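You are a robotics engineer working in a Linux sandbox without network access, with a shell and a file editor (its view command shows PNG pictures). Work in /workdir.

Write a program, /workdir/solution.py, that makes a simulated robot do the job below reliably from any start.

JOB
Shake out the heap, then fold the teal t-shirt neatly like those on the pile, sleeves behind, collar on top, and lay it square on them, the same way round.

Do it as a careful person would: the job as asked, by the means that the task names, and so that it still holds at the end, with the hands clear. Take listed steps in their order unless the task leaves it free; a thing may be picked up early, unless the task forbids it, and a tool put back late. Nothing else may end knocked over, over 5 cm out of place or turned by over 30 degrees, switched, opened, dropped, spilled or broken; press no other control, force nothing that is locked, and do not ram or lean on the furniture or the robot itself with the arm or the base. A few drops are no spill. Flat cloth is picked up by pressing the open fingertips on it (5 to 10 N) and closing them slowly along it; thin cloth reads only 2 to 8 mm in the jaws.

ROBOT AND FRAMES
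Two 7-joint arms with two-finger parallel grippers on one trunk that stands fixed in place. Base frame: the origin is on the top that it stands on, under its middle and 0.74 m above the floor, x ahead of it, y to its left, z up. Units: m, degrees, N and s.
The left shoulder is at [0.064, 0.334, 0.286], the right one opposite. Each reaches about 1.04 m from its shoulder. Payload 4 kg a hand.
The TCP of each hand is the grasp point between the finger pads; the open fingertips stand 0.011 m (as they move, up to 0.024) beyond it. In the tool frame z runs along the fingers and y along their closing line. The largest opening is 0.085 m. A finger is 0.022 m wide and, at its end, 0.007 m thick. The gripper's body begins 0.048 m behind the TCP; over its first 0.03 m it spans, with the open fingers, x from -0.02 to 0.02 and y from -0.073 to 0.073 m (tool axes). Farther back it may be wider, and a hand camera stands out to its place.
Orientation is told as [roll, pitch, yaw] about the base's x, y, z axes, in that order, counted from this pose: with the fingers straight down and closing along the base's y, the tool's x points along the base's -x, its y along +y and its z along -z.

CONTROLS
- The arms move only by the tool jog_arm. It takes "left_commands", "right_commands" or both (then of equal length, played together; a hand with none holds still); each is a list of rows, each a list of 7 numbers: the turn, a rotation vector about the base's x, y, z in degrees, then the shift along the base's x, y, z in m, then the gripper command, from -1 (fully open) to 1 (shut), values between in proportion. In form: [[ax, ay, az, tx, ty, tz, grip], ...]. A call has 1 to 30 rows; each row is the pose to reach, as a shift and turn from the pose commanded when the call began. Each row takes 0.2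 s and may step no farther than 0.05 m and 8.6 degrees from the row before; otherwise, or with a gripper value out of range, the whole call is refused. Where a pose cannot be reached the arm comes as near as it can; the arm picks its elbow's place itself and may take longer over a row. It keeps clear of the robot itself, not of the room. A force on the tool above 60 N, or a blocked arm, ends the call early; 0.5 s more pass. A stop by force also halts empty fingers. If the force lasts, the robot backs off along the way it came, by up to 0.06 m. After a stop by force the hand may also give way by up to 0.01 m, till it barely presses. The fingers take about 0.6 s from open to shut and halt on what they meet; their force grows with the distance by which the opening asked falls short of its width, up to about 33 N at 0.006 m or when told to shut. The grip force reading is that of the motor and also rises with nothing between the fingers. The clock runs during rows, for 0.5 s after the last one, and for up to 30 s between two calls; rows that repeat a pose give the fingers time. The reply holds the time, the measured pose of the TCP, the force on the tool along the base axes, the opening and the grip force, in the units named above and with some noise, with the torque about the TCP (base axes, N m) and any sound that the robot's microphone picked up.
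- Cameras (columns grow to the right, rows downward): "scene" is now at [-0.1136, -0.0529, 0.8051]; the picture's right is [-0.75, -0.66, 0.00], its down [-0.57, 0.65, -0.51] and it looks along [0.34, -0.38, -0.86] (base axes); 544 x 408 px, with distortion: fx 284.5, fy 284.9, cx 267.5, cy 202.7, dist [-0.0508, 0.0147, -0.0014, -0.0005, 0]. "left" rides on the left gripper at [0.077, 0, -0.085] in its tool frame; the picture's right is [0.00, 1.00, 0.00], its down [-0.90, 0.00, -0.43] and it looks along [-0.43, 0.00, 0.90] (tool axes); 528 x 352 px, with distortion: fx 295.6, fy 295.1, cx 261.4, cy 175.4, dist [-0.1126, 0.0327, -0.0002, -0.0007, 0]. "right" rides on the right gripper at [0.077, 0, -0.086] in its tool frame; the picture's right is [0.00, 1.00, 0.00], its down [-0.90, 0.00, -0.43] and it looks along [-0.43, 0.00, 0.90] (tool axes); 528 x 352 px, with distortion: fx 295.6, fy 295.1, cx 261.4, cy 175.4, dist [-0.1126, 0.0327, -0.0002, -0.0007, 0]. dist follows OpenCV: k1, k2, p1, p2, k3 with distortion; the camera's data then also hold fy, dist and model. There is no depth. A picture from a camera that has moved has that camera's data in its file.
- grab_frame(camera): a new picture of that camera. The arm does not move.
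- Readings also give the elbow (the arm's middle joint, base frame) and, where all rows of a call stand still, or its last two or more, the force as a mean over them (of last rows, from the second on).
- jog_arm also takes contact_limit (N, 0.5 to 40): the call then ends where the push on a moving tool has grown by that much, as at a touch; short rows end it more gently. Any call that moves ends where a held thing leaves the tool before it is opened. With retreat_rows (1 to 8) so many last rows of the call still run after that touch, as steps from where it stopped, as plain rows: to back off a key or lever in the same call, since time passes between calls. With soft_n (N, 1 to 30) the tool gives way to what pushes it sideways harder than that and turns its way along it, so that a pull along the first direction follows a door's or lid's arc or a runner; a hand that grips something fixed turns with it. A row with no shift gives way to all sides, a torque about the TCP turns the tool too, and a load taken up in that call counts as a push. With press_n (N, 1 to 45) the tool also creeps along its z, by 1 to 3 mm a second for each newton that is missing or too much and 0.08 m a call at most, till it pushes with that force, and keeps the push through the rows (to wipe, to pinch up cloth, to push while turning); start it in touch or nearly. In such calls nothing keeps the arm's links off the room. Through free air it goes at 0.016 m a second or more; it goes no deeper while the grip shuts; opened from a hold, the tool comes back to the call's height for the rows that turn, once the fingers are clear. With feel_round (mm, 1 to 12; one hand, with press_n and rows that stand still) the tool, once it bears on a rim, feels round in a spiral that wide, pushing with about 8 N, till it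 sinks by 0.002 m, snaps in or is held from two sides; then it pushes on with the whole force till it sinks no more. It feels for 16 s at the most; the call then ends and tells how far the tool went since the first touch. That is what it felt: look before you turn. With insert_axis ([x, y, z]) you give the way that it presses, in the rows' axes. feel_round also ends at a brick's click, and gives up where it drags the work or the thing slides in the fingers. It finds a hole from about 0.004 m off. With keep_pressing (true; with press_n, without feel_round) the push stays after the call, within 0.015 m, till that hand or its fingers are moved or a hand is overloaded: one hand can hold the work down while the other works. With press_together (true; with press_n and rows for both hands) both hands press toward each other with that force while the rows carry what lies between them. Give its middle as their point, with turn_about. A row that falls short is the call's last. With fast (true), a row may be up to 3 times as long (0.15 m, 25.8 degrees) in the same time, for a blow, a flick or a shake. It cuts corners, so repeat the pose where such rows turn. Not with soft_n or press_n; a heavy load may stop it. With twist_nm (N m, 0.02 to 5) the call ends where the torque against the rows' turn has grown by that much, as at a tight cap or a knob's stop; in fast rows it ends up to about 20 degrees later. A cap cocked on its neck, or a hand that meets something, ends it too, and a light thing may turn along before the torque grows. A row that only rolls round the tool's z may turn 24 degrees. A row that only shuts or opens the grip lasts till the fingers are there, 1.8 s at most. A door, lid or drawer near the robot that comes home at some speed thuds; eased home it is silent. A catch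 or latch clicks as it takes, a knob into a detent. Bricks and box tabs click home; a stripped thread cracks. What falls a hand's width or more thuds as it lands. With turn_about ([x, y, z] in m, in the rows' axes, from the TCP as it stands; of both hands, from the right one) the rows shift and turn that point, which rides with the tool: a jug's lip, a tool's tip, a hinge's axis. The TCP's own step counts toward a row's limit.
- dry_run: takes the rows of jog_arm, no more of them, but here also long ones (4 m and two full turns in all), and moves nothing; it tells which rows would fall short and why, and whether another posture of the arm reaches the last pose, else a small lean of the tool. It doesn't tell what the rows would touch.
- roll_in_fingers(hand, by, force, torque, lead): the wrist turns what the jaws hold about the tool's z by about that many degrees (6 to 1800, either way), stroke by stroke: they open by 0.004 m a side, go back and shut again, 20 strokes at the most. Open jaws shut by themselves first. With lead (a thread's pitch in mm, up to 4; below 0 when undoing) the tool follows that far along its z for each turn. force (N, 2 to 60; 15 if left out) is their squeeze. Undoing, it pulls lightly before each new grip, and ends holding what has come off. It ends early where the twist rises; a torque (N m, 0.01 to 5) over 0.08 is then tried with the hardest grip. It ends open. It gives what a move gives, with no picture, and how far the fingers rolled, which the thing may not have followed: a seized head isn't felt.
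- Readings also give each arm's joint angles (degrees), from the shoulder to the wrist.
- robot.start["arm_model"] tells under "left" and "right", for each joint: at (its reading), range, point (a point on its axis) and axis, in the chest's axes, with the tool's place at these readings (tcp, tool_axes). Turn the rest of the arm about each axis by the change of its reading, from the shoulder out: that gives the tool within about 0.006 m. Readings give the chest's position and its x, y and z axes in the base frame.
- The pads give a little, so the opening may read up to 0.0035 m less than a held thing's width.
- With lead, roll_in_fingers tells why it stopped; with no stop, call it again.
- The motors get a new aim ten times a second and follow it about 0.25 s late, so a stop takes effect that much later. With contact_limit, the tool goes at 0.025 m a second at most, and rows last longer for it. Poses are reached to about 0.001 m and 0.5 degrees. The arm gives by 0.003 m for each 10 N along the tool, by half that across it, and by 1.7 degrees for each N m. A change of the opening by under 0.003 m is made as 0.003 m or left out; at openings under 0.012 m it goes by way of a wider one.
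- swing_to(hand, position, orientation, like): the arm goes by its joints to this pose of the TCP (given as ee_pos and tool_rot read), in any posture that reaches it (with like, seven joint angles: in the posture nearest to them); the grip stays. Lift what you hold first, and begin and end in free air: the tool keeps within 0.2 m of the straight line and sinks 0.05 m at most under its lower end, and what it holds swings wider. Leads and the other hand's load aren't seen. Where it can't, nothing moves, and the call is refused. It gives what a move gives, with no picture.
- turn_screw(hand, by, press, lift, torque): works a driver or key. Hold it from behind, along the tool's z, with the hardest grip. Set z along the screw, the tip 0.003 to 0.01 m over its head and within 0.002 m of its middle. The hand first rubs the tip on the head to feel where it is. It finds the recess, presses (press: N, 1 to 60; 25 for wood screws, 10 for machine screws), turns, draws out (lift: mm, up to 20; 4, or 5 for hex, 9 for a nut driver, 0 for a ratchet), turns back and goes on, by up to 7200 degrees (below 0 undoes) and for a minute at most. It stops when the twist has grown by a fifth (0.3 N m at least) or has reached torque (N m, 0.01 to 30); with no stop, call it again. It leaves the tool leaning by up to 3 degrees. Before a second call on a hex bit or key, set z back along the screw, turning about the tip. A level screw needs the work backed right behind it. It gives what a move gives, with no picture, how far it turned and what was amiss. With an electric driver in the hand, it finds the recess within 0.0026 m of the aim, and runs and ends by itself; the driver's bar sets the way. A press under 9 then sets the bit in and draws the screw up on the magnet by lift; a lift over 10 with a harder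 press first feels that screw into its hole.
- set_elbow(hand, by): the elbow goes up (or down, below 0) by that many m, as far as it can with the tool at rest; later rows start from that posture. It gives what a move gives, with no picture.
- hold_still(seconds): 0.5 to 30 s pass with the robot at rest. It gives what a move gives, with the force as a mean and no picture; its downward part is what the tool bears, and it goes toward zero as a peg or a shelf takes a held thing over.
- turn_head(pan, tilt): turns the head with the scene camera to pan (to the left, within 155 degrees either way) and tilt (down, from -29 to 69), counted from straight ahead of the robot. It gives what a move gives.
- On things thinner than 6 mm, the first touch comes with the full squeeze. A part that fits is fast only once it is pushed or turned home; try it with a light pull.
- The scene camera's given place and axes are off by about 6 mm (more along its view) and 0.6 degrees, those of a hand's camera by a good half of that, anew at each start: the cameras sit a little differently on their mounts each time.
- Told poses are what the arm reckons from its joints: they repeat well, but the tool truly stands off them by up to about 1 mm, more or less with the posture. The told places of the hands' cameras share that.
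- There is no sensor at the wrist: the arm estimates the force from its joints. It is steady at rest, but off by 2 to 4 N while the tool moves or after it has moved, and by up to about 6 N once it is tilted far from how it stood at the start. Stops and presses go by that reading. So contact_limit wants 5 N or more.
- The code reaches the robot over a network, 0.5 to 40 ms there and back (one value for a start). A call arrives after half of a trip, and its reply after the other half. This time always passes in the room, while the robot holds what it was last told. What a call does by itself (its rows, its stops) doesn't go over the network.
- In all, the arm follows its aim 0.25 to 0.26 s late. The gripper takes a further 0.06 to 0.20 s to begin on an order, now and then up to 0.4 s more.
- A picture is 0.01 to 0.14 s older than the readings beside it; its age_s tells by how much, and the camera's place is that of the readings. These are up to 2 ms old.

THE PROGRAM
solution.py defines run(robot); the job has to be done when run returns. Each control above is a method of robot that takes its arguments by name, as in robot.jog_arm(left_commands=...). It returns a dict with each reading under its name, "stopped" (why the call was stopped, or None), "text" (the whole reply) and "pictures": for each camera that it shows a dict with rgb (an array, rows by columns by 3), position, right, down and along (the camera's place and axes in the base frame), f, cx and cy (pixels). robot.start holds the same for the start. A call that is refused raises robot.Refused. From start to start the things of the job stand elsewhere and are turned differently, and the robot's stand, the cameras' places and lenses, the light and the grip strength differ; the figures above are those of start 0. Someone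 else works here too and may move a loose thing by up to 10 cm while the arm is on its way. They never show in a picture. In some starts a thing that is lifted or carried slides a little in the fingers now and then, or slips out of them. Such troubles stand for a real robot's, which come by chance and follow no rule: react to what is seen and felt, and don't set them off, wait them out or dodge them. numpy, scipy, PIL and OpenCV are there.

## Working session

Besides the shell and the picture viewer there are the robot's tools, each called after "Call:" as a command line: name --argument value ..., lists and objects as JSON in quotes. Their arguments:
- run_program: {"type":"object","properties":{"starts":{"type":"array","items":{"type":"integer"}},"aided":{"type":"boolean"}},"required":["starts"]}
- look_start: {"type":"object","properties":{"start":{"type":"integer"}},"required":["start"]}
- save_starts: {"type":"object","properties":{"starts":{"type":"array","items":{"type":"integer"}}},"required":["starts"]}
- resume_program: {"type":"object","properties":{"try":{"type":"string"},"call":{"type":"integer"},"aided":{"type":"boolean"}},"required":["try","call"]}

Start 0 reads:
time_s: 0.0
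left_ee_pos: [0.4584, -0.0307, 0.3725]
left_tool_rot: [0.0, -0.1, -0.1]
left_contact_force: [0.0, 0.0, 0.0]
left_moment: [0.0, 0.0, 0.0]
left_width: 0.0851
left_gripper_force: 0.1
left_joint angles: [42.3, 32.4, 0.5, 50.1, -0.2, 97.5, 138.2]
left_elbow: [0.2311, 0.182, 0.641]
right_ee_pos: [0.4235, -0.6223, 0.2646]
right_tool_rot: [0.0, 0.0, 0.0]
right_contact_force: [0.0, 0.0, 0.0]
right_moment: [0.0, 0.0, 0.0]
right_width: 0.0851
right_gripper_force: 0.1
right_joint angles: [-29.0, 23.5, 14.9, 85.1, -6.2, 72.1, -135.5]
right_elbow: [0.2049, -0.4171, 0.6709]
chest position: [0.0, -0.0, 0.2858]
chest axes: [[1.0, 0.0, 0.0], [0.0, 1.0, 0.0], [0.0, 0.0, 1.0]]
head pan, tilt: [-48.8, 59.3]
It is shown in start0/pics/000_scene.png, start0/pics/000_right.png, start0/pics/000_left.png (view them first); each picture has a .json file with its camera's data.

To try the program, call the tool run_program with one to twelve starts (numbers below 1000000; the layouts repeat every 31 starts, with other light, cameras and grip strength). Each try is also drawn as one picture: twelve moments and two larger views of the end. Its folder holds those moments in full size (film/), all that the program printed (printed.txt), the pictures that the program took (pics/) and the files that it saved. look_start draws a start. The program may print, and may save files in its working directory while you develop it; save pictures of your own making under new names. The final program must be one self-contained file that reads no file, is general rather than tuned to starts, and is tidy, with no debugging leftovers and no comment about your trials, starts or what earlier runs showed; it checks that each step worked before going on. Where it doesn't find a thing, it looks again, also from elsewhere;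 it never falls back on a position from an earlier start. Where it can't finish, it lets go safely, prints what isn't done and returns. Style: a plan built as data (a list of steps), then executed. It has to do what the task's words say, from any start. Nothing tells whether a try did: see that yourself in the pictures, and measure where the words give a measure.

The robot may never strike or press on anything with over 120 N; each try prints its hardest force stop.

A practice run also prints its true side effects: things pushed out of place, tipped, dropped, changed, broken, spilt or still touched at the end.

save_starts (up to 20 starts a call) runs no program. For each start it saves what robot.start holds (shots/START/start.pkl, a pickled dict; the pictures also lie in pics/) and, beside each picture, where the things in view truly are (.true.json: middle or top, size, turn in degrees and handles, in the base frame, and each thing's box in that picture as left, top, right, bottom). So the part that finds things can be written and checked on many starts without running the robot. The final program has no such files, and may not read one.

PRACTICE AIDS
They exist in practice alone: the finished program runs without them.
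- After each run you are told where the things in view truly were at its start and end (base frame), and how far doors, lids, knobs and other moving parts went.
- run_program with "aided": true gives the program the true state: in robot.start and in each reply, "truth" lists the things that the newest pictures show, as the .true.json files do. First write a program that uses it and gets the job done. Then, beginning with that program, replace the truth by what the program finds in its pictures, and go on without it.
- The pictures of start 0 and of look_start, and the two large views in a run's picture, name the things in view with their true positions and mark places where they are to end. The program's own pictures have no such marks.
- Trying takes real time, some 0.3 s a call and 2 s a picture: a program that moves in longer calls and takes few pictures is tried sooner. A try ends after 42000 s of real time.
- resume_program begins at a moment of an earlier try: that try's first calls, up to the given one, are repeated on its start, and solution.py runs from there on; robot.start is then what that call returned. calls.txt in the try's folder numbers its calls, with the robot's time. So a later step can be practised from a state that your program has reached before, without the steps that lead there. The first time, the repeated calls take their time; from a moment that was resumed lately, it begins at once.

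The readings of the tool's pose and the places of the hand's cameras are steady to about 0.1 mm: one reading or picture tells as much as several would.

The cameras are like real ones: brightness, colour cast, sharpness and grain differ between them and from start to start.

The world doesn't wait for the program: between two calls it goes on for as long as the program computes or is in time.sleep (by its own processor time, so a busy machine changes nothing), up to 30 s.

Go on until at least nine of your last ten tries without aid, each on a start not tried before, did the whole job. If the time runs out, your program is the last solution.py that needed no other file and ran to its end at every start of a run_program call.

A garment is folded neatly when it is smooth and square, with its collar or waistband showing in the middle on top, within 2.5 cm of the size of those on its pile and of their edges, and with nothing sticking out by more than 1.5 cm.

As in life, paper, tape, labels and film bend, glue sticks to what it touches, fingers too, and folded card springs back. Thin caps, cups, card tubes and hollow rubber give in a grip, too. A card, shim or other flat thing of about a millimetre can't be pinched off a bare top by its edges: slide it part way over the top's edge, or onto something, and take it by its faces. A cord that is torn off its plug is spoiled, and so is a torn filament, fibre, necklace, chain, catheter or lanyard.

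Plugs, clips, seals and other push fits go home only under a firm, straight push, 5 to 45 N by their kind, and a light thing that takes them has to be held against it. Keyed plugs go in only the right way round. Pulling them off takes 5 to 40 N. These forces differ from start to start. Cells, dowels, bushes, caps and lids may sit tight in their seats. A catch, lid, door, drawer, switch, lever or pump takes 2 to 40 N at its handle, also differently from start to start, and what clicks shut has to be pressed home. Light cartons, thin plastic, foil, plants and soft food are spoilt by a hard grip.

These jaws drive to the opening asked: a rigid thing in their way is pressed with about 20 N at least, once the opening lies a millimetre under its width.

```bash
cd /workdir; ls -laR . | head -50; cat start0/pics/*.json; nproc; free -g; python3 -c "import cv2, scipy, numpy; print(cv2.__version__, scipy.__version__, numpy.__version__)"; pip list 2>/dev/null
```

```text
.:
total 16
drwxr-xr-x  4 agent agent 4096 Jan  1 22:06 .
drwxr-xr-x 22 root  root  4096 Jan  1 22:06 ..
drwxr-xr-x  2 agent agent 4096 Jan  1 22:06 pics
drwxr-xr-x  3 agent agent 4096 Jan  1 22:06 start0

./pics:
total 8
drwxr-xr-x 2 agent agent 4096 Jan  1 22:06 .
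drwxr-xr-x 4 agent agent 4096 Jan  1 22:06 ..

./start0:
total 12
drwxr-xr-x 3 agent agent 4096 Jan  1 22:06 .
drwxr-xr-x 4 agent agent 4096 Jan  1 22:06 ..
drwxr-xr-x 2 agent agent 4096 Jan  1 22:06 pics

./start0/pics:
total 880
drwxr-xr-x 2 agent agent   4096 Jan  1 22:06 .
drwxr-xr-x 3 agent agent   4096 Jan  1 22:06 ..
-rw-r--r-- 1 agent agent    277 Jan  1  1970 000_left.json
-rw-r--r-- 1 agent agent 246524 Jan  1  1970 000_left.png
-rw-r--r-- 1 agent agent    275 Jan  1  1970 000_right.json
-rw-r--r-- 1 agent agent 302447 Jan  1  1970 000_right.png
-rw-r--r-- 1 agent agent    280 Jan  1  1970 000_scene.json
-rw-r--r-- 1 agent agent 325071 Jan  1  1970 000_scene.png
{"position": [0.3795, -0.0295, 0.4578], "right": [0.001, 1.0, -0.0009], "down": [0.9016, -0.0006, 0.4326], "along": [0.4326, -0.0012, -0.9016], "f": 295.6, "cx": 261.4, "cy": 175.4, "fy": 295.1, "dist": [-0.1126, 0.0327, -0.0002, -0.0007, 0], "model": "radial", "age_s": 0.106}{"position": [0.3466, -0.6225, 0.3503], "right": [0.0003, 1.0, -0.0015], "down": [0.9019, 0.0004, 0.432], "along": [0.432, -0.0014, -0.9019], "f": 295.6, "cx": 261.4, "cy": 175.4, "fy": 295.1, "dist": [-0.1126, 0.0327, -0.0002, -0.0007, 0], "model": "radial", "age_s": 0.112}{"position": [-0.1136, -0.0529, 0.8051], "right": [-0.752, -0.6591, 0.0], "down": [-0.5669, 0.6468, -0.5102], "along": [0.3363, -0.3837, -0.8601], "f": 284.5, "cx": 267.5, "cy": 202.7, "fy": 284.9, "dist": [-0.0508, 0.0147, -0.0014, -0.0005, 0], "model": "radial", "age_s": 0.116}2
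               total        used        free      shared  buff/cache   available
Mem:               3           0           3           0           0           3
Swap:              0           0           0
4.12.0 1.16.1 2.3.5
```

View /workdir/start0/pics/000_scene.png

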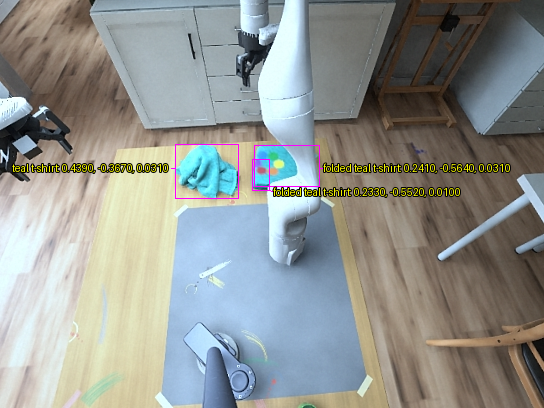

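View /workdir/start0/pics/000_right.png

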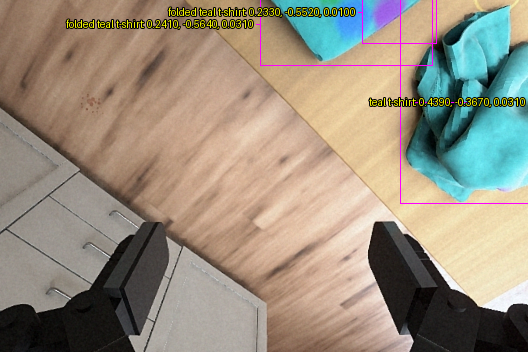

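View /workdir/start0/pics/000_left.png

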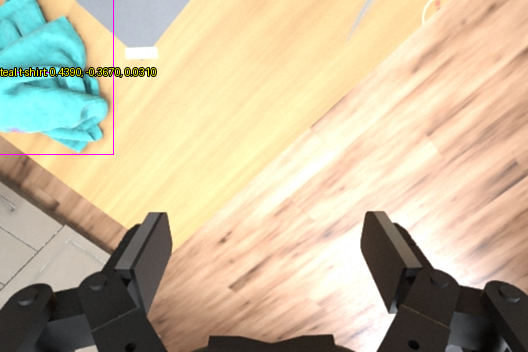

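Call:
save_starts --starts '[0,1,2,3,4,5,6,7,8,9,10,11,12,13,14,15,16,17,18,19]'

```text
shots/0: start.pkl, pics/000_scene.true.json, pics/000_right.true.json, pics/000_left.true.json
shots/1: start.pkl, pics/000_scene.true.json, pics/000_right.true.json, pics/000_left.true.json
shots/2: start.pkl, pics/000_scene.true.json, pics/000_right.true.json, pics/000_left.true.json
shots/3: start.pkl, pics/000_scene.true.json, pics/000_right.true.json, pics/000_left.true.json
shots/4: start.pkl, pics/000_scene.true.json, pics/000_right.true.json, pics/000_left.true.json
shots/5: start.pkl, pics/000_scene.true.json, pics/000_right.true.json, pics/000_left.true.json
shots/6: start.pkl, pics/000_scene.true.json, pics/000_right.true.json, pics/000_left.true.json
shots/7: start.pkl, pics/000_scene.true.json, pics/000_right.true.json, pics/000_left.true.json
shots/8: start.pkl, pics/000_scene.true.json, pics/000_right.true.json, pics/000_left.true.json
shots/9: start.pkl, pics/000_scene.true.json, pics/000_right.true.json, pics/000_left.true.json
shots/10: start.pkl, pics/000_scene.true.json, pics/000_right.true.json, pics/000_left.true.json
shots/11: start.pkl, pics/000_scene.true.json, pics/000_right.true.json, pics/000_left.true.json
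shots/12: start.pkl, pics/000_scene.true.json, pics/000_right.true.json, pics/000_left.true.json
shots/13: start.pkl, pics/000_scene.true.json, pics/000_right.true.json, pics/000_left.true.json
shots/14: start.pkl, pics/000_scene.true.json, pics/000_right.true.json, pics/000_left.true.json
shots/15: start.pkl, pics/000_scene.true.json, pics/000_right.true.json, pics/000_left.true.json
shots/16: start.pkl, pics/000_scene.true.json, pics/000_right.true.json, pics/000_left.true.json
shots/17: start.pkl, pics/000_scene.true.json, pics/000_right.true.json, pics/000_left.true.json
shots/18: start.pkl, pics/000_scene.true.json, pics/000_right.true.json, pics/000_left.true.json
shots/19: start.pkl, pics/000_scene.true.json, pics/000_right.true.json, pics/000_left.true.json
```

Call:
look_start --start 1

```text
time_s: 0.0
left_ee_pos: [0.3773, 0.5219, 0.3176]
left_tool_rot: [0.0, -0.1, 0.0]
left_contact_force: [0.0, 0.0, 0.0]
left_moment: [0.0, 0.0, 0.0]
left_width: 0.0852
left_gripper_force: 0.2
left_joint angles: [-8.2, 9.0, 27.4, 95.5, -4.2, 76.4, -143.7]
left_elbow: [0.1269, 0.346, 0.7009]
right_ee_pos: [0.3756, 0.025, 0.3448]
right_tool_rot: [0.0, 0.0, 0.0]
right_contact_force: [0.0, 0.0, 0.0]
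right_moment: [0.0, 0.0, 0.0]
right_width: 0.0852
right_gripper_force: 0.0
right_joint angles: [49.2, 22.5, 1.5, 71.1, -0.6, 86.4, 132.3]
right_elbow: [0.169, -0.2111, 0.675]
chest position: [0.0, 0.0001, 0.2859]
chest axes: [[1.0, 0.0002, 0.0], [-0.0002, 1.0, 0.0], [0.0, 0.0, 1.0]]
head pan, tilt: [28.0, 64.5]
pictures: runs/002_start1/pics/000_scene.png, runs/002_start1/pics/000_right.png, runs/002_start1/pics/000_left.png
```

```bash
cd /workdir; ls -R shots/0; cat shots/0/pics/000_scene.true.json; echo; python3 -c "
import pickle
d=pickle.load(open('shots/0/start.pkl','rb'))
for k,v in d.items():
    if k=='pictures':
        for c,p in v.items(): print(c,{kk:(vv if kk!='rgb' else vv.shape) for kk,vv in p.items()})
    else: print(k,':',v)
"
python3 -c "
import cv2, numpy as np
for g in range(2):
    ims=[cv2.imread(f'shots/{i}/pics/000_scene.png') for i in range(g*9,g*9+9)]
    rows=[np.hstack(ims[r*3:r*3+3]) for r in range(3)]
    cv2.imwrite(f'pics/scenes{g}.png',np.vstack(rows))
"
```

```text
shots/0:
pics
start.pkl

shots/0/pics:
000_left.json
000_left.png
000_left.true.json
000_right.json
000_right.png
000_right.true.json
000_scene.json
000_scene.png
000_scene.true.json
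{"time_s": 0.0, "things": [{"name": "teal t-shirt", "centre": [0.439, -0.367, 0.031], "corners": [[0.354, -0.436, 0.002], [0.556, -0.346, 0.007], [0.528, -0.299, 0.004], [0.31, -0.36, 0.011]], "top_z": 0.109, "own_corners": [[0.467, -0.294, 0.001], [0.444, -0.363, 0.002], [0.326, -0.368, 0.001], [0.531, -0.352, 0.001]], "lies_open": 0.21, "neck": [0.38, -0.432, 0.005], "box": [175, 144, 238, 198]}, {"name": "folded teal t-shirt", "centre": [0.241, -0.564, 0.031], "size": [0.189, 0.229, 0.021], "yaw": 128.0, "tilt": 0, "foot_top_z": [0.021, 0.042], "box": [254, 145, 319, 186]}, {"name": "folded teal t-shirt", "centre": [0.233, -0.552, 0.01], "size": [0.189, 0.229, 0.021], "yaw": 125.0, "tilt": 0, "foot_top_z": [-0.002, 0.022], "box": [252, 159, 269, 190]}]}
stopped : None
text : time_s: 0.0
left_ee_pos: [0.4584, -0.0307, 0.3725]
left_tool_rot: [0.0, -0.1, -0.1]
left_contact_force: [0.0, 0.0, 0.0]
left_moment: [0.0, 0.0, 0.0]
left_width: 0.0851
left_gripper_force: 0.1
left_joint angles: [42.3, 32.4, 0.5, 50.1, -0.2, 97.5, 138.2]
left_elbow: [0.2311, 0.182, 0.641]
right_ee_pos: [0.4235, -0.6223, 0.2646]
right_tool_rot: [0.0, 0.0, 0.0]
right_contact_force: [0.0, 0.0, 0.0]
right_moment: [0.0, 0.0, 0.0]
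right_width: 0.0851
right_gripper_force: 0.1
right_joint angles: [-29.0, 23.5, 14.9, 85.1, -6.2, 72.1, -135.5]
right_elbow: [0.2049, -0.4171, 0.6709]
chest position: [0.0, -0.0, 0.2858]
chest axes: [[1.0, 0.0, 0.0], [0.0, 1.0, 0.0], [0.0, 0.0, 1.0]]
head pan, tilt: [-48.8, 59.3]
time_s : 0.0
left_ee_pos : [0.4584, -0.0307, 0.3725]
left_tool_rot : [0.0, -0.1, -0.1]
left_contact_force : [0.0, 0.0, 0.0]
left_moment : [0.0, 0.0, 0.0]
left_width : 0.0851
left_gripper_force : 0.1
left_joint angles : [42.3, 32.4, 0.5, 50.1, -0.2, 97.5, 138.2]
left_elbow : [0.2311, 0.182, 0.641]
right_ee_pos : [0.4235, -0.6223, 0.2646]
right_tool_rot : [0.0, 0.0, 0.0]
right_contact_force : [0.0, 0.0, 0.0]
right_moment : [0.0, 0.0, 0.0]
right_width : 0.0851
right_gripper_force : 0.1
right_joint angles : [-29.0, 23.5, 14.9, 85.1, -6.2, 72.1, -135.5]
right_elbow : [0.2049, -0.4171, 0.6709]
chest position : [0.0, -0.0, 0.2858]
chest axes : [[1.0, 0.0, 0.0], [0.0, 1.0, 0.0], [0.0, 0.0, 1.0]]
head pan, tilt : [-48.8, 59.3]
scene {'position': array([-0.1136, -0.0529,  0.8051]), 'right': array([-0.752 , -0.6591,  0.    ]), 'down': array([-0.5669,  0.6468, -0.5102]), 'along': array([ 0.3363, -0.3837, -0.8601]), 'f': 284.5, 'cx': 267.5, 'cy': 202.7, 'fy': 284.9, 'dist': array([-0.0508,  0.0147, -0.0014, -0.0005,  0.    ]), 'model': 'radial', 'age_s': 0.116, 'rgb': (408, 544, 3)}
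right {'position': array([ 0.3466, -0.6225,  0.3503]), 'right': array([ 3.0e-04,  1.0e+00, -1.5e-03]), 'down': array([9.019e-01, 4.000e-04, 4.320e-01]), 'along': array([ 0.432 , -0.0014, -0.9019]), 'f': 295.6, 'cx': 261.4, 'cy': 175.4, 'fy': 295.1, 'dist': array([-0.1126,  0.0327, -0.0002, -0.0007,  0.    ]), 'model': 'radial', 'age_s': 0.112, 'rgb': (352, 528, 3)}
left {'position': array([ 0.3795, -0.0295,  0.4578]), 'right': array([ 1.e-03,  1.e+00, -9.e-04]), 'down': array([ 9.016e-01, -6.000e-04,  4.326e-01]), 'along': array([ 0.4326, -0.0012, -0.9016]), 'f': 295.6, 'cx': 261.4, 'cy': 175.4, 'fy': 295.1, 'dist': array([-0.1126,  0.0327, -0.0002, -0.0007,  0.    ]), 'model': 'radial', 'age_s': 0.106, 'rgb': (352, 528, 3)}
arm_model : {'left': {'at': [42.26, 32.41, 0.5, 50.11, -0.23, 97.45, 138.19], 'range': [[-175.0, 175.0], [-126.0, 126.0], [-175.0, 175.0], [2.0, 145.0], [-175.0, 175.0], [-117.0, 117.0], [-175.0, 175.0]], 'point': [[0.06, 0.33, -0.1283], [0.0636, 0.334, 0.0], [0.1514, 0.2629, 0.1776], [0.2306, 0.1823, 0.3552], [0.3802, 0.0396, 0.3824], [0.4583, -0.0306, 0.3962], [0.4583, -0.0307, 0.2287]], 'axis': [[0.0, 0.0, -1.0], [0.6724, 0.7401, 0.0], [0.3967, -0.3604, 0.8443], [0.667, 0.745, 0.0047], [0.7383, -0.6618, 0.1303], [0.6674, 0.7447, 0.0007], [0.0009, 0.0001, -1.0]], 'slides': [False, False, False, False, False, False, False], 'tcp': [0.4584, -0.0307, 0.0867], 'tool_axes': [[-1.0, 0.001, -0.0009], [0.001, 1.0, 0.0001], [0.0009, 0.0001, -1.0]]}, 'right': {'at': [-28.95, 23.51, 14.87, 85.11, -6.16, 72.14, -135.48], 'range': [[-175.0, 175.0], [-126.0, 126.0], [-175.0, 175.0], [2.0, 145.0], [-175.0, 175.0], [-117.0, 117.0], [-175.0, 175.0]], 'point': [[0.06, -0.33, -0.1283], [0.0574, -0.3347, 0.0], [0.1277, -0.3809, 0.1929], [0.2055, -0.4169, 0.3852], [0.3512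, -0.5514, 0.3208], [0.4232, -0.622, 0.2884], [0.4234, -0.622, 0.1209]], 'axis': [[0.0, 0.0, 1.0], [0.4841, 0.875, 0.0], [-0.3491, 0.1931, -0.917], [0.6739, 0.7317, -0.1024], [-0.6786, 0.6677, 0.3059], [0.7013, 0.7128, -0.0002], [-0.0005, 0.0008, 1.0]], 'slides': [False, False, False, False, False, False, False], 'tcp': [0.4235, -0.6221, -0.0211], 'tool_axes': [[-1.0, 0.0002, -0.0005], [0.0002, 1.0, -0.0008], [0.0005, -0.0008, -1.0]]}}
```

View /workdir/pics/scenes0.png

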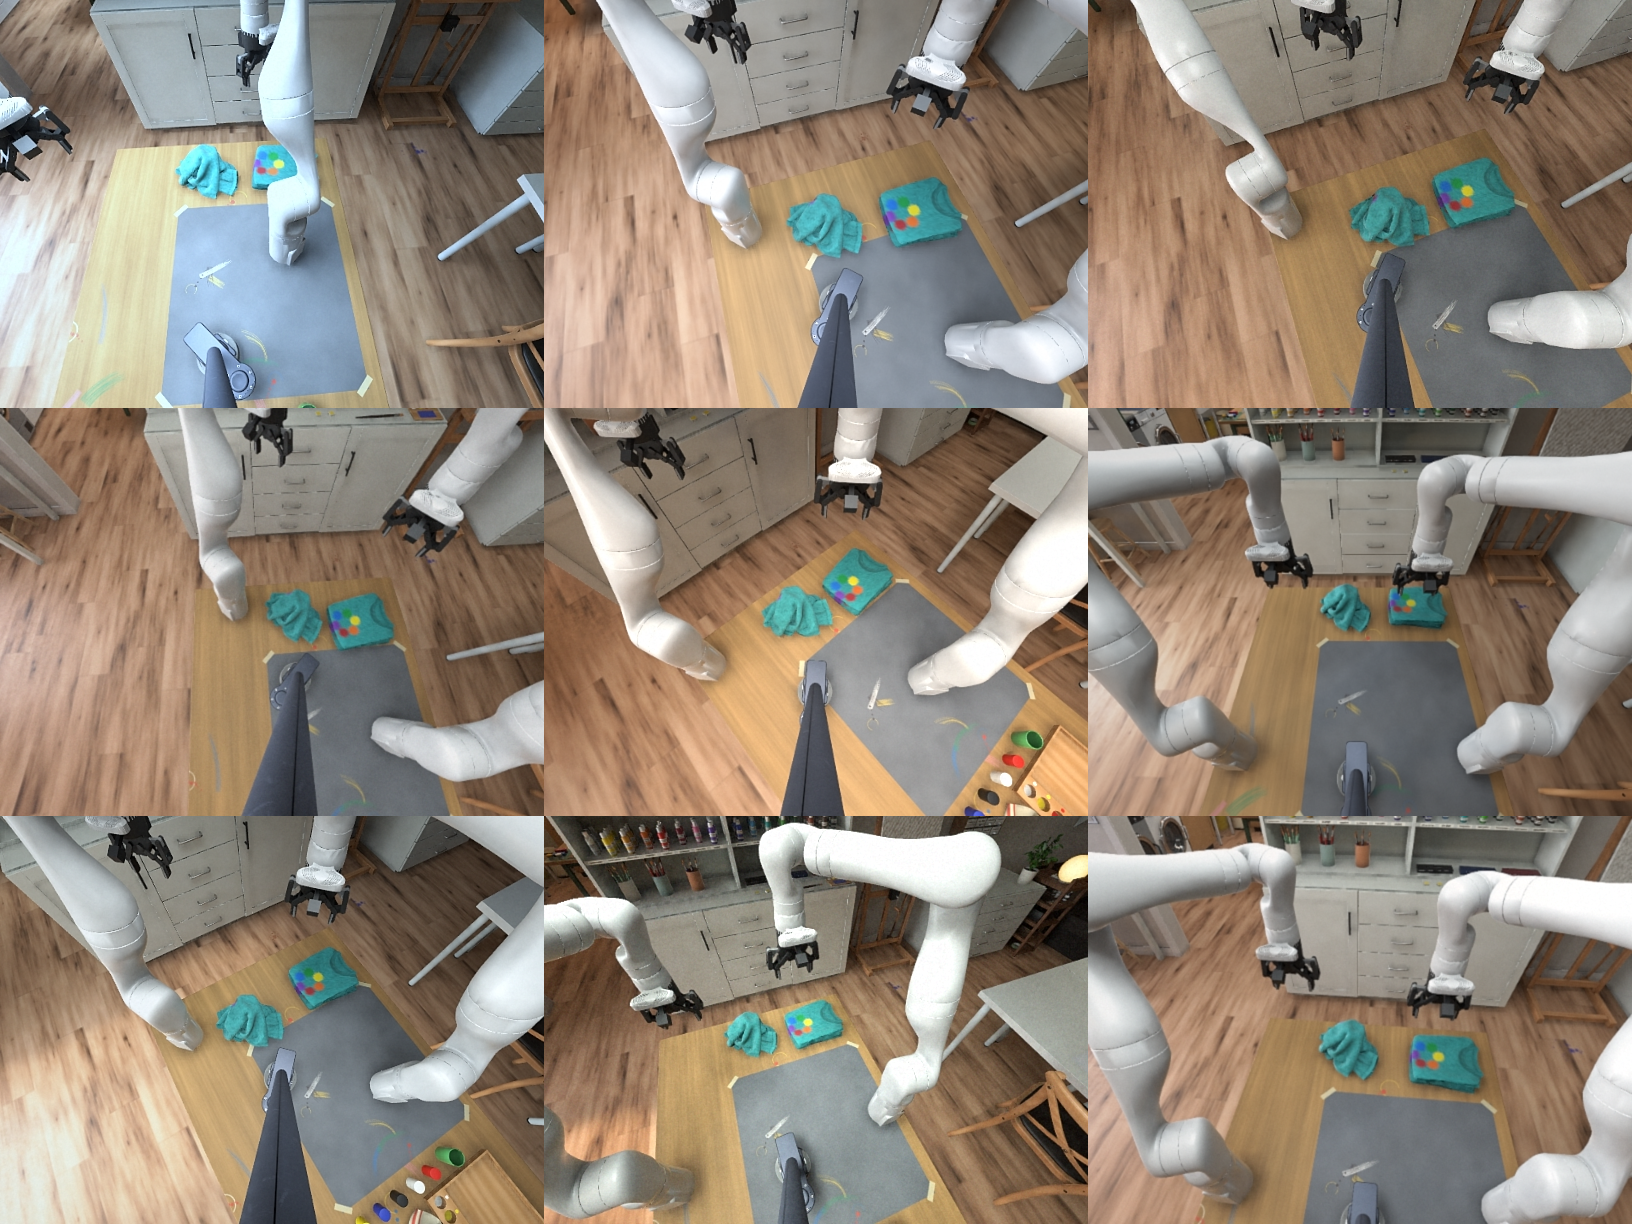

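View /workdir/pics/scenes1.png

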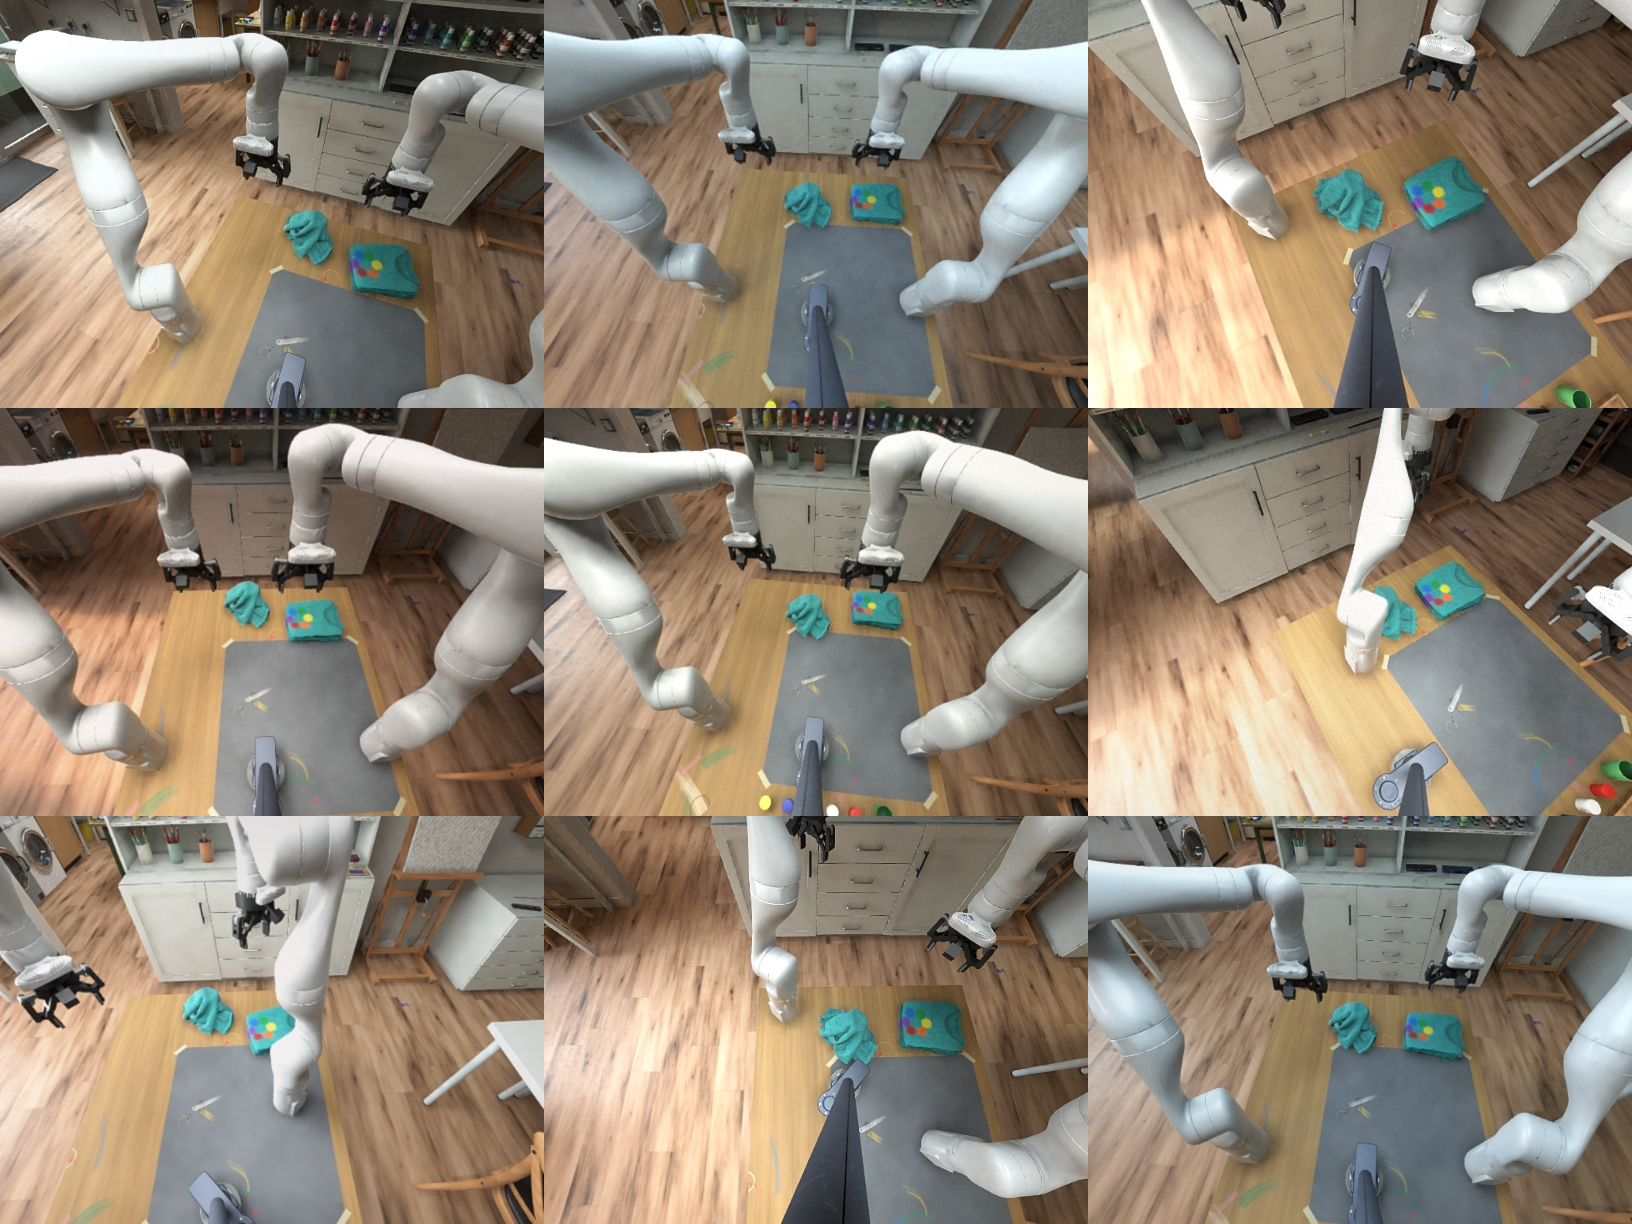

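Call:
save_starts --starts '[20,21,22,23,24,25,26,27,28,29,30,31,32,62]'

```text
shots/20: start.pkl, pics/000_scene.true.json, pics/000_right.true.json, pics/000_left.true.json
shots/21: start.pkl, pics/000_scene.true.json, pics/000_right.true.json, pics/000_left.true.json
shots/22: start.pkl, pics/000_scene.true.json, pics/000_right.true.json, pics/000_left.true.json
shots/23: start.pkl, pics/000_scene.true.json, pics/000_right.true.json, pics/000_left.true.json
shots/24: start.pkl, pics/000_scene.true.json, pics/000_right.true.json, pics/000_left.true.json
shots/25: start.pkl, pics/000_scene.true.json, pics/000_right.true.json, pics/000_left.true.json
shots/26: start.pkl, pics/000_scene.true.json, pics/000_right.true.json, pics/000_left.true.json
shots/27: start.pkl, pics/000_scene.true.json, pics/000_right.true.json, pics/000_left.true.json
shots/28: start.pkl, pics/000_scene.true.json, pics/000_right.true.json, pics/000_left.true.json
shots/29: start.pkl, pics/000_scene.true.json, pics/000_right.true.json, pics/000_left.true.json
shots/30: start.pkl, pics/000_scene.true.json, pics/000_right.true.json, pics/000_left.true.json
shots/31: start.pkl, pics/000_scene.true.json, pics/000_right.true.json, pics/000_left.true.json
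shots/32: start.pkl, pics/000_scene.true.json, pics/000_right.true.json, pics/000_left.true.json
shots/62: start.pkl, pics/000_scene.true.json, pics/000_right.true.json, pics/000_left.true.json
```

```bash
cd /workdir; mkdir -p dev; cat > dev/common.py <<'E'
import numpy as np, cv2, pickle, json
def project(p, P):
    d = np.asarray(P,float) - np.asarray(p['position'])
    z = d @ np.asarray(p['along']); z=np.where(z>1e-3,z,np.nan)
    x = d @ np.asarray(p['right'])/z; y = d @ np.asarray(p['down'])/z
    k1,k2,p1,p2,k3 = p['dist']; r2=x*x+y*y
    s=1+k1*r2+k2*r2*r2+k3*r2**3
    xd=x*s+2*p1*x*y+p2*(r2+2*x*x); yd=y*s+p1*(r2+2*y*y)+2*p2*x*y
    return np.stack([p['f']*xd+p['cx'],p['fy']*yd+p['cy']],-1)
def ortho(p,x0,x1,y0,y1,res,z=0):
    xs=np.arange(x1,x0,-res); ys=np.arange(y1,y0,-res)
    X,Y=np.meshgrid(xs,ys,indexing='ij')
    uv=np.nan_to_num(project(p,np.stack([X,Y,np.full_like(X,z)],-1)),nan=-1).astype(np.float32)
    return cv2.remap(p['rgb'],uv[...,0],uv[...,1],cv2.INTER_CUBIC)
def load(s): return pickle.load(open(f'/workdir/shots/{s}/start.pkl','rb'))
def truth(s):
    out={}
    for c in ('scene','left','right'):
        for t in json.load(open(f'/workdir/shots/{s}/pics/000_{c}.true.json'))['things']:
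            out[(t['name'],tuple(t['centre']))]=t
    return list(out.values())
def loadpic(path):
    p=json.load(open(path.replace('.png','.json'))); p['rgb']=cv2.imread(path)[...,::-1].copy()
    for k in ('position','right','down','along','dist'): p[k]=np.array(p[k],float)
    return p
E
sleep 5; ls shots
```

```text
0
1
10
11
12
13
14
15
16
17
18
19
2
20
21
22
23
24
25
26
27
28
29
3
30
31
32
4
5
6
62
7
8
9
```

```bash
cd /workdir/dev; cat > t1.py <<'E'
from common import *
tiles=[]
for s in list(range(33))+[62]:
    T=truth(s); d=load(s)
    h=[t for t in T if t['name']=='teal t-shirt']
    pl=sorted([t for t in T if t['name']!='teal t-shirt'],key=lambda t:-t['centre'][2])
    h=h[0]
    c=np.array(h['own_corners'])[:,:2]; a=c[3]-c[2]
    print(s,'heap',h['centre'],h['top_z'],h['lies_open'],'ang %.0f'%np.degrees(np.arctan2(a[1],a[0])),'len %.3f'%np.hypot(*a),'| pile',[(t['name'][7:],t['centre'],t.get('size'),t.get('yaw')) for t in pl][:3])
    im=ortho(d['pictures']['scene'],-0.3,1.1,-0.9,0.9,0.0045)[...,::-1].copy()
    def px(x,y): return (int((0.9-y)/0.0045),int((1.1-x)/0.0045))
    for q in [(0,0),(0.06,0.33),(0.06,-0.33)]: cv2.circle(im,px(*q),10,(0,0,255),1)
    cv2.putText(im,str(s),(5,25),0,0.8,(0,0,255),2)
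    tiles.append(im)
for g in range(2):
    t=tiles[g*16:g*16+16]
    cv2.imwrite(f'../pics/ortho{g}.png',np.vstack([np.hstack(t[r*4:r*4+4]) for r in range(4)]))
E
python3 t1.py
```

```text
0 heap [0.439, -0.367, 0.031] 0.109 0.21 ang 4 len 0.206 | pile [('teal t-shirt', [0.241, -0.564, 0.031], [0.189, 0.229, 0.021], 128.0), ('teal t-shirt', [0.233, -0.552, 0.01], [0.189, 0.229, 0.021], 125.0)]
1 heap [0.184, 0.133, 0.031] 0.109 0.2 ang 83 len 0.206 | pile [('teal t-shirt', [0.359, -0.109, 0.031], [0.189, 0.229, 0.021], -137.0), ('teal t-shirt', [0.35, -0.116, 0.01], [0.189, 0.229, 0.021], -140.0)]
2 heap [0.195, 0.06, 0.031] 0.109 0.21 ang 97 len 0.206 | pile [('teal t-shirt', [0.382, -0.15, 0.031], [0.189, 0.229, 0.021], -138.0), ('teal t-shirt', [0.372, -0.157, 0.01], [0.189, 0.229, 0.021], -140.0)]
3 heap [0.18, 0.149, 0.031] 0.109 0.2 ang 77 len 0.205 | pile [('teal t-shirt', [0.32, -0.06, 0.031], [0.189, 0.229, 0.021], -126.0), ('teal t-shirt', [0.32, -0.063, 0.01], [0.189, 0.229, 0.021], -129.0)]
4 heap [0.252, 0.08, 0.031] 0.109 0.21 ang 84 len 0.205 | pile [('teal t-shirt', [0.4, -0.13, 0.031], [0.189, 0.229, 0.021], -128.0), ('teal t-shirt', [0.399, -0.134, 0.01], [0.189, 0.229, 0.021], -131.0)]
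5 heap [0.587, 0.054, 0.031] 0.109 0.21 ang 36 len 0.205 | pile [('teal t-shirt', [0.596, -0.239, 0.031], [0.189, 0.229, 0.021], 180.0), ('teal t-shirt', [0.586, -0.238, 0.01], [0.189, 0.229, 0.021], 177.0)]
6 heap [0.16, 0.148, 0.031] 0.109 0.21 ang 83 len 0.206 | pile [('teal t-shirt', [0.395, -0.071, 0.031], [0.189, 0.229, 0.021], -136.0), ('teal t-shirt', [0.388, -0.077, 0.01], [0.189, 0.229, 0.021], -138.0)]
7 heap [0.506, 0.031, 0.031] 0.109 0.2 ang 37 len 0.206 | pile [('teal t-shirt', [0.476, -0.238, 0.031], [0.189, 0.229, 0.021], -174.0), ('teal t-shirt', [0.471, -0.24, 0.01], [0.189, 0.229, 0.021], -177.0)]
8 heap [0.497, 0.089, 0.031] 0.109 0.2 ang 36 len 0.205 | pile [('teal t-shirt', [0.472, -0.235, 0.031], [0.189, 0.229, 0.021], 179.0), ('teal t-shirt', [0.462, -0.233, 0.01], [0.189, 0.229, 0.021], 176.0)]
9 heap [0.508, 0.061, 0.031] 0.109 0.21 ang 31 len 0.205 | pile [('teal t-shirt', [0.451, -0.222, 0.031], [0.189, 0.229, 0.021], -165.0), ('teal t-shirt', [0.449, -0.224, 0.01], [0.189, 0.229, 0.021], -168.0)]
10 heap [0.426, 0.065, 0.031] 0.109 0.2 ang 42 len 0.206 | pile [('teal t-shirt', [0.454, -0.237, 0.031], [0.189, 0.229, 0.021], -179.0), ('teal t-shirt', [0.445, -0.236, 0.01], [0.189, 0.229, 0.021], 179.0)]
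11 heap [0.201, 0.138, 0.031] 0.109 0.2 ang 66 len 0.205 | pile [('teal t-shirt', [0.322, -0.145, 0.031], [0.189, 0.229, 0.021], -135.0), ('teal t-shirt', [0.315, -0.15, 0.01], [0.189, 0.229, 0.021], -137.0)]
12 heap [0.617, 0.063, 0.031] 0.109 0.21 ang 28 len 0.206 | pile [('teal t-shirt', [0.519, -0.213, 0.031], [0.189, 0.229, 0.021], -177.0), ('teal t-shirt', [0.511, -0.213, 0.01], [0.189, 0.229, 0.021], -180.0)]
13 heap [0.509, 0.074, 0.031] 0.109 0.2 ang 32 len 0.206 | pile [('teal t-shirt', [0.578, -0.238, 0.031], [0.189, 0.229, 0.021], -179.0), ('teal t-shirt', [0.569, -0.237, 0.01], [0.189, 0.229, 0.021], 178.0)]
14 heap [0.206, 0.43, 0.031] 0.109 0.2 ang 119 len 0.205 | pile [('teal t-shirt', [0.476, 0.387, 0.031], [0.189, 0.229, 0.021], -91.0), ('insing cup', [0.45, -0.285, 0.03], [0.045, 0.044, 0.06], -90.0), ('ss paint pot', [0.38, -0.292, 0.022], [0.03, 0.03, 0.044], -90.0)]
15 heap [0.524, -0.39, 0.031] 0.109 0.2 ang -4 len 0.205 | pile [('teal t-shirt', [0.26, -0.516, 0.031], [0.189, 0.229, 0.021], 147.0), ('teal t-shirt', [0.257, -0.516, 0.01], [0.189, 0.229, 0.021], 144.0)]
16 heap [0.142, 0.108, 0.031] 0.109 0.2 ang 72 len 0.206 | pile [('teal t-shirt', [0.372, -0.097, 0.031], [0.189, 0.229, 0.021], -142.0), ('teal t-shirt', [0.36, -0.106, 0.01], [0.189, 0.229, 0.021], -145.0)]
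17 heap [0.523, 0.077, 0.031] 0.109 0.2 ang 24 len 0.206 | pile [('teal t-shirt', [0.503, -0.241, 0.031], [0.189, 0.229, 0.021], 176.0), ('teal t-shirt', [0.49, -0.239, 0.01], [0.189, 0.229, 0.021], 173.0)]
18 heap [0.152, 0.143, 0.031] 0.109 0.21 ang 89 len 0.205 | pile [('teal t-shirt', [0.385, -0.098, 0.031], [0.189, 0.229, 0.021], -137.0), ('teal t-shirt', [0.377, -0.104, 0.01], [0.189, 0.229, 0.021], -139.0)]
19 heap [0.424, -0.28, 0.031] 0.109 0.2 ang -23 len 0.206 | pile [('teal t-shirt', [0.223, -0.47, 0.031], [0.189, 0.229, 0.021], 131.0), ('teal t-shirt', [0.216, -0.46, 0.01], [0.189, 0.229, 0.021], 128.0)]
20 heap [0.489, 0.089, 0.031] 0.109 0.2 ang 42 len 0.206 | pile [('teal t-shirt', [0.424, -0.227, 0.031], [0.189, 0.229, 0.021], -171.0), ('teal t-shirt', [0.422, -0.229, 0.01], [0.189, 0.229, 0.021], -173.0)]
21 heap [0.167, 0.1, 0.031] 0.109 0.21 ang 94 len 0.206 | pile [('teal t-shirt', [0.397, -0.119, 0.031], [0.189, 0.229, 0.021], -124.0), ('teal t-shirt', [0.397, -0.122, 0.01], [0.189, 0.229, 0.021], -127.0)]
22 heap [0.607, 0.056, 0.031] 0.109 0.2 ang 24 len 0.205 | pile [('teal t-shirt', [0.459, -0.221, 0.031], [0.189, 0.229, 0.021], -172.0), ('teal t-shirt', [0.456, -0.223, 0.01], [0.189, 0.229, 0.021], -175.0)]
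23 heap [0.414, 0.092, 0.031] 0.109 0.2 ang 54 len 0.205 | pile [('teal t-shirt', [0.478, -0.233, 0.031], [0.189, 0.229, 0.021], 174.0), ('teal t-shirt', [0.464, -0.231, 0.01], [0.189, 0.229, 0.021], 172.0)]
24 heap [0.56, 0.091, 0.031] 0.109 0.2 ang 11 len 0.206 | pile [('teal t-shirt', [0.483, -0.236, 0.031], [0.189, 0.229, 0.021], -174.0), ('teal t-shirt', [0.478, -0.238, 0.01], [0.189, 0.229, 0.021], -176.0)]
25 heap [0.407, 0.058, 0.031] 0.109 0.21 ang 20 len 0.206 | pile [('teal t-shirt', [0.485, -0.232, 0.031], [0.189, 0.229, 0.021], -177.0), ('teal t-shirt', [0.478, -0.232, 0.01], [0.189, 0.229, 0.021], -180.0)]
26 heap [0.157, 0.122, 0.031] 0.109 0.2 ang 54 len 0.205 | pile [('teal t-shirt', [0.349, -0.104, 0.031], [0.189, 0.229, 0.021], -127.0), ('teal t-shirt', [0.348, -0.108, 0.01], [0.189, 0.229, 0.021], -130.0)]
27 heap [0.618, 0.065, 0.031] 0.109 0.2 ang 33 len 0.206 | pile [('teal t-shirt', [0.538, -0.21, 0.031], [0.189, 0.229, 0.021], -172.0), ('teal t-shirt', [0.535, -0.212, 0.01], [0.189, 0.229, 0.021], -175.0)]
28 heap [0.52, -0.374, 0.031] 0.109 0.21 ang 10 len 0.206 | pile [('teal t-shirt', [0.286, -0.557, 0.031], [0.189, 0.229, 0.021], 138.0), ('teal t-shirt', [0.281, -0.553, 0.01], [0.189, 0.229, 0.021], 136.0)]
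29 heap [0.423, -0.352, 0.031] 0.109 0.21 ang -27 len 0.205 | pile [('teal t-shirt', [0.217, -0.526, 0.031], [0.189, 0.229, 0.021], 137.0), ('teal t-shirt', [0.212, -0.52, 0.01], [0.189, 0.229, 0.021], 134.0)]
30 heap [0.579, -0.302, 0.031] 0.109 0.2 ang -1 len 0.206 | pile [('teal t-shirt', [0.332, -0.432, 0.031], [0.189, 0.229, 0.021], 136.0), ('teal t-shirt', [0.327, -0.426, 0.01], [0.189, 0.229, 0.021], 134.0)]
31 heap [0.439, -0.367, 0.031] 0.109 0.21 ang 4 len 0.206 | pile [('teal t-shirt', [0.241, -0.564, 0.031], [0.189, 0.229, 0.021], 128.0), ('teal t-shirt', [0.233, -0.552, 0.01], [0.189, 0.229, 0.021], 125.0)]
32 heap [0.184, 0.133, 0.031] 0.109 0.2 ang 83 len 0.206 | pile [('teal t-shirt', [0.359, -0.109, 0.031], [0.189, 0.229, 0.021], -137.0), ('teal t-shirt', [0.35, -0.116, 0.01], [0.189, 0.229, 0.021], -140.0)]
62 heap [0.439, -0.367, 0.031] 0.109 0.21 ang 4 len 0.206 | pile [('teal t-shirt', [0.241, -0.564, 0.031], [0.189, 0.229, 0.021], 128.0), ('teal t-shirt', [0.233, -0.552, 0.01], [0.189, 0.229, 0.021], 125.0)]
```

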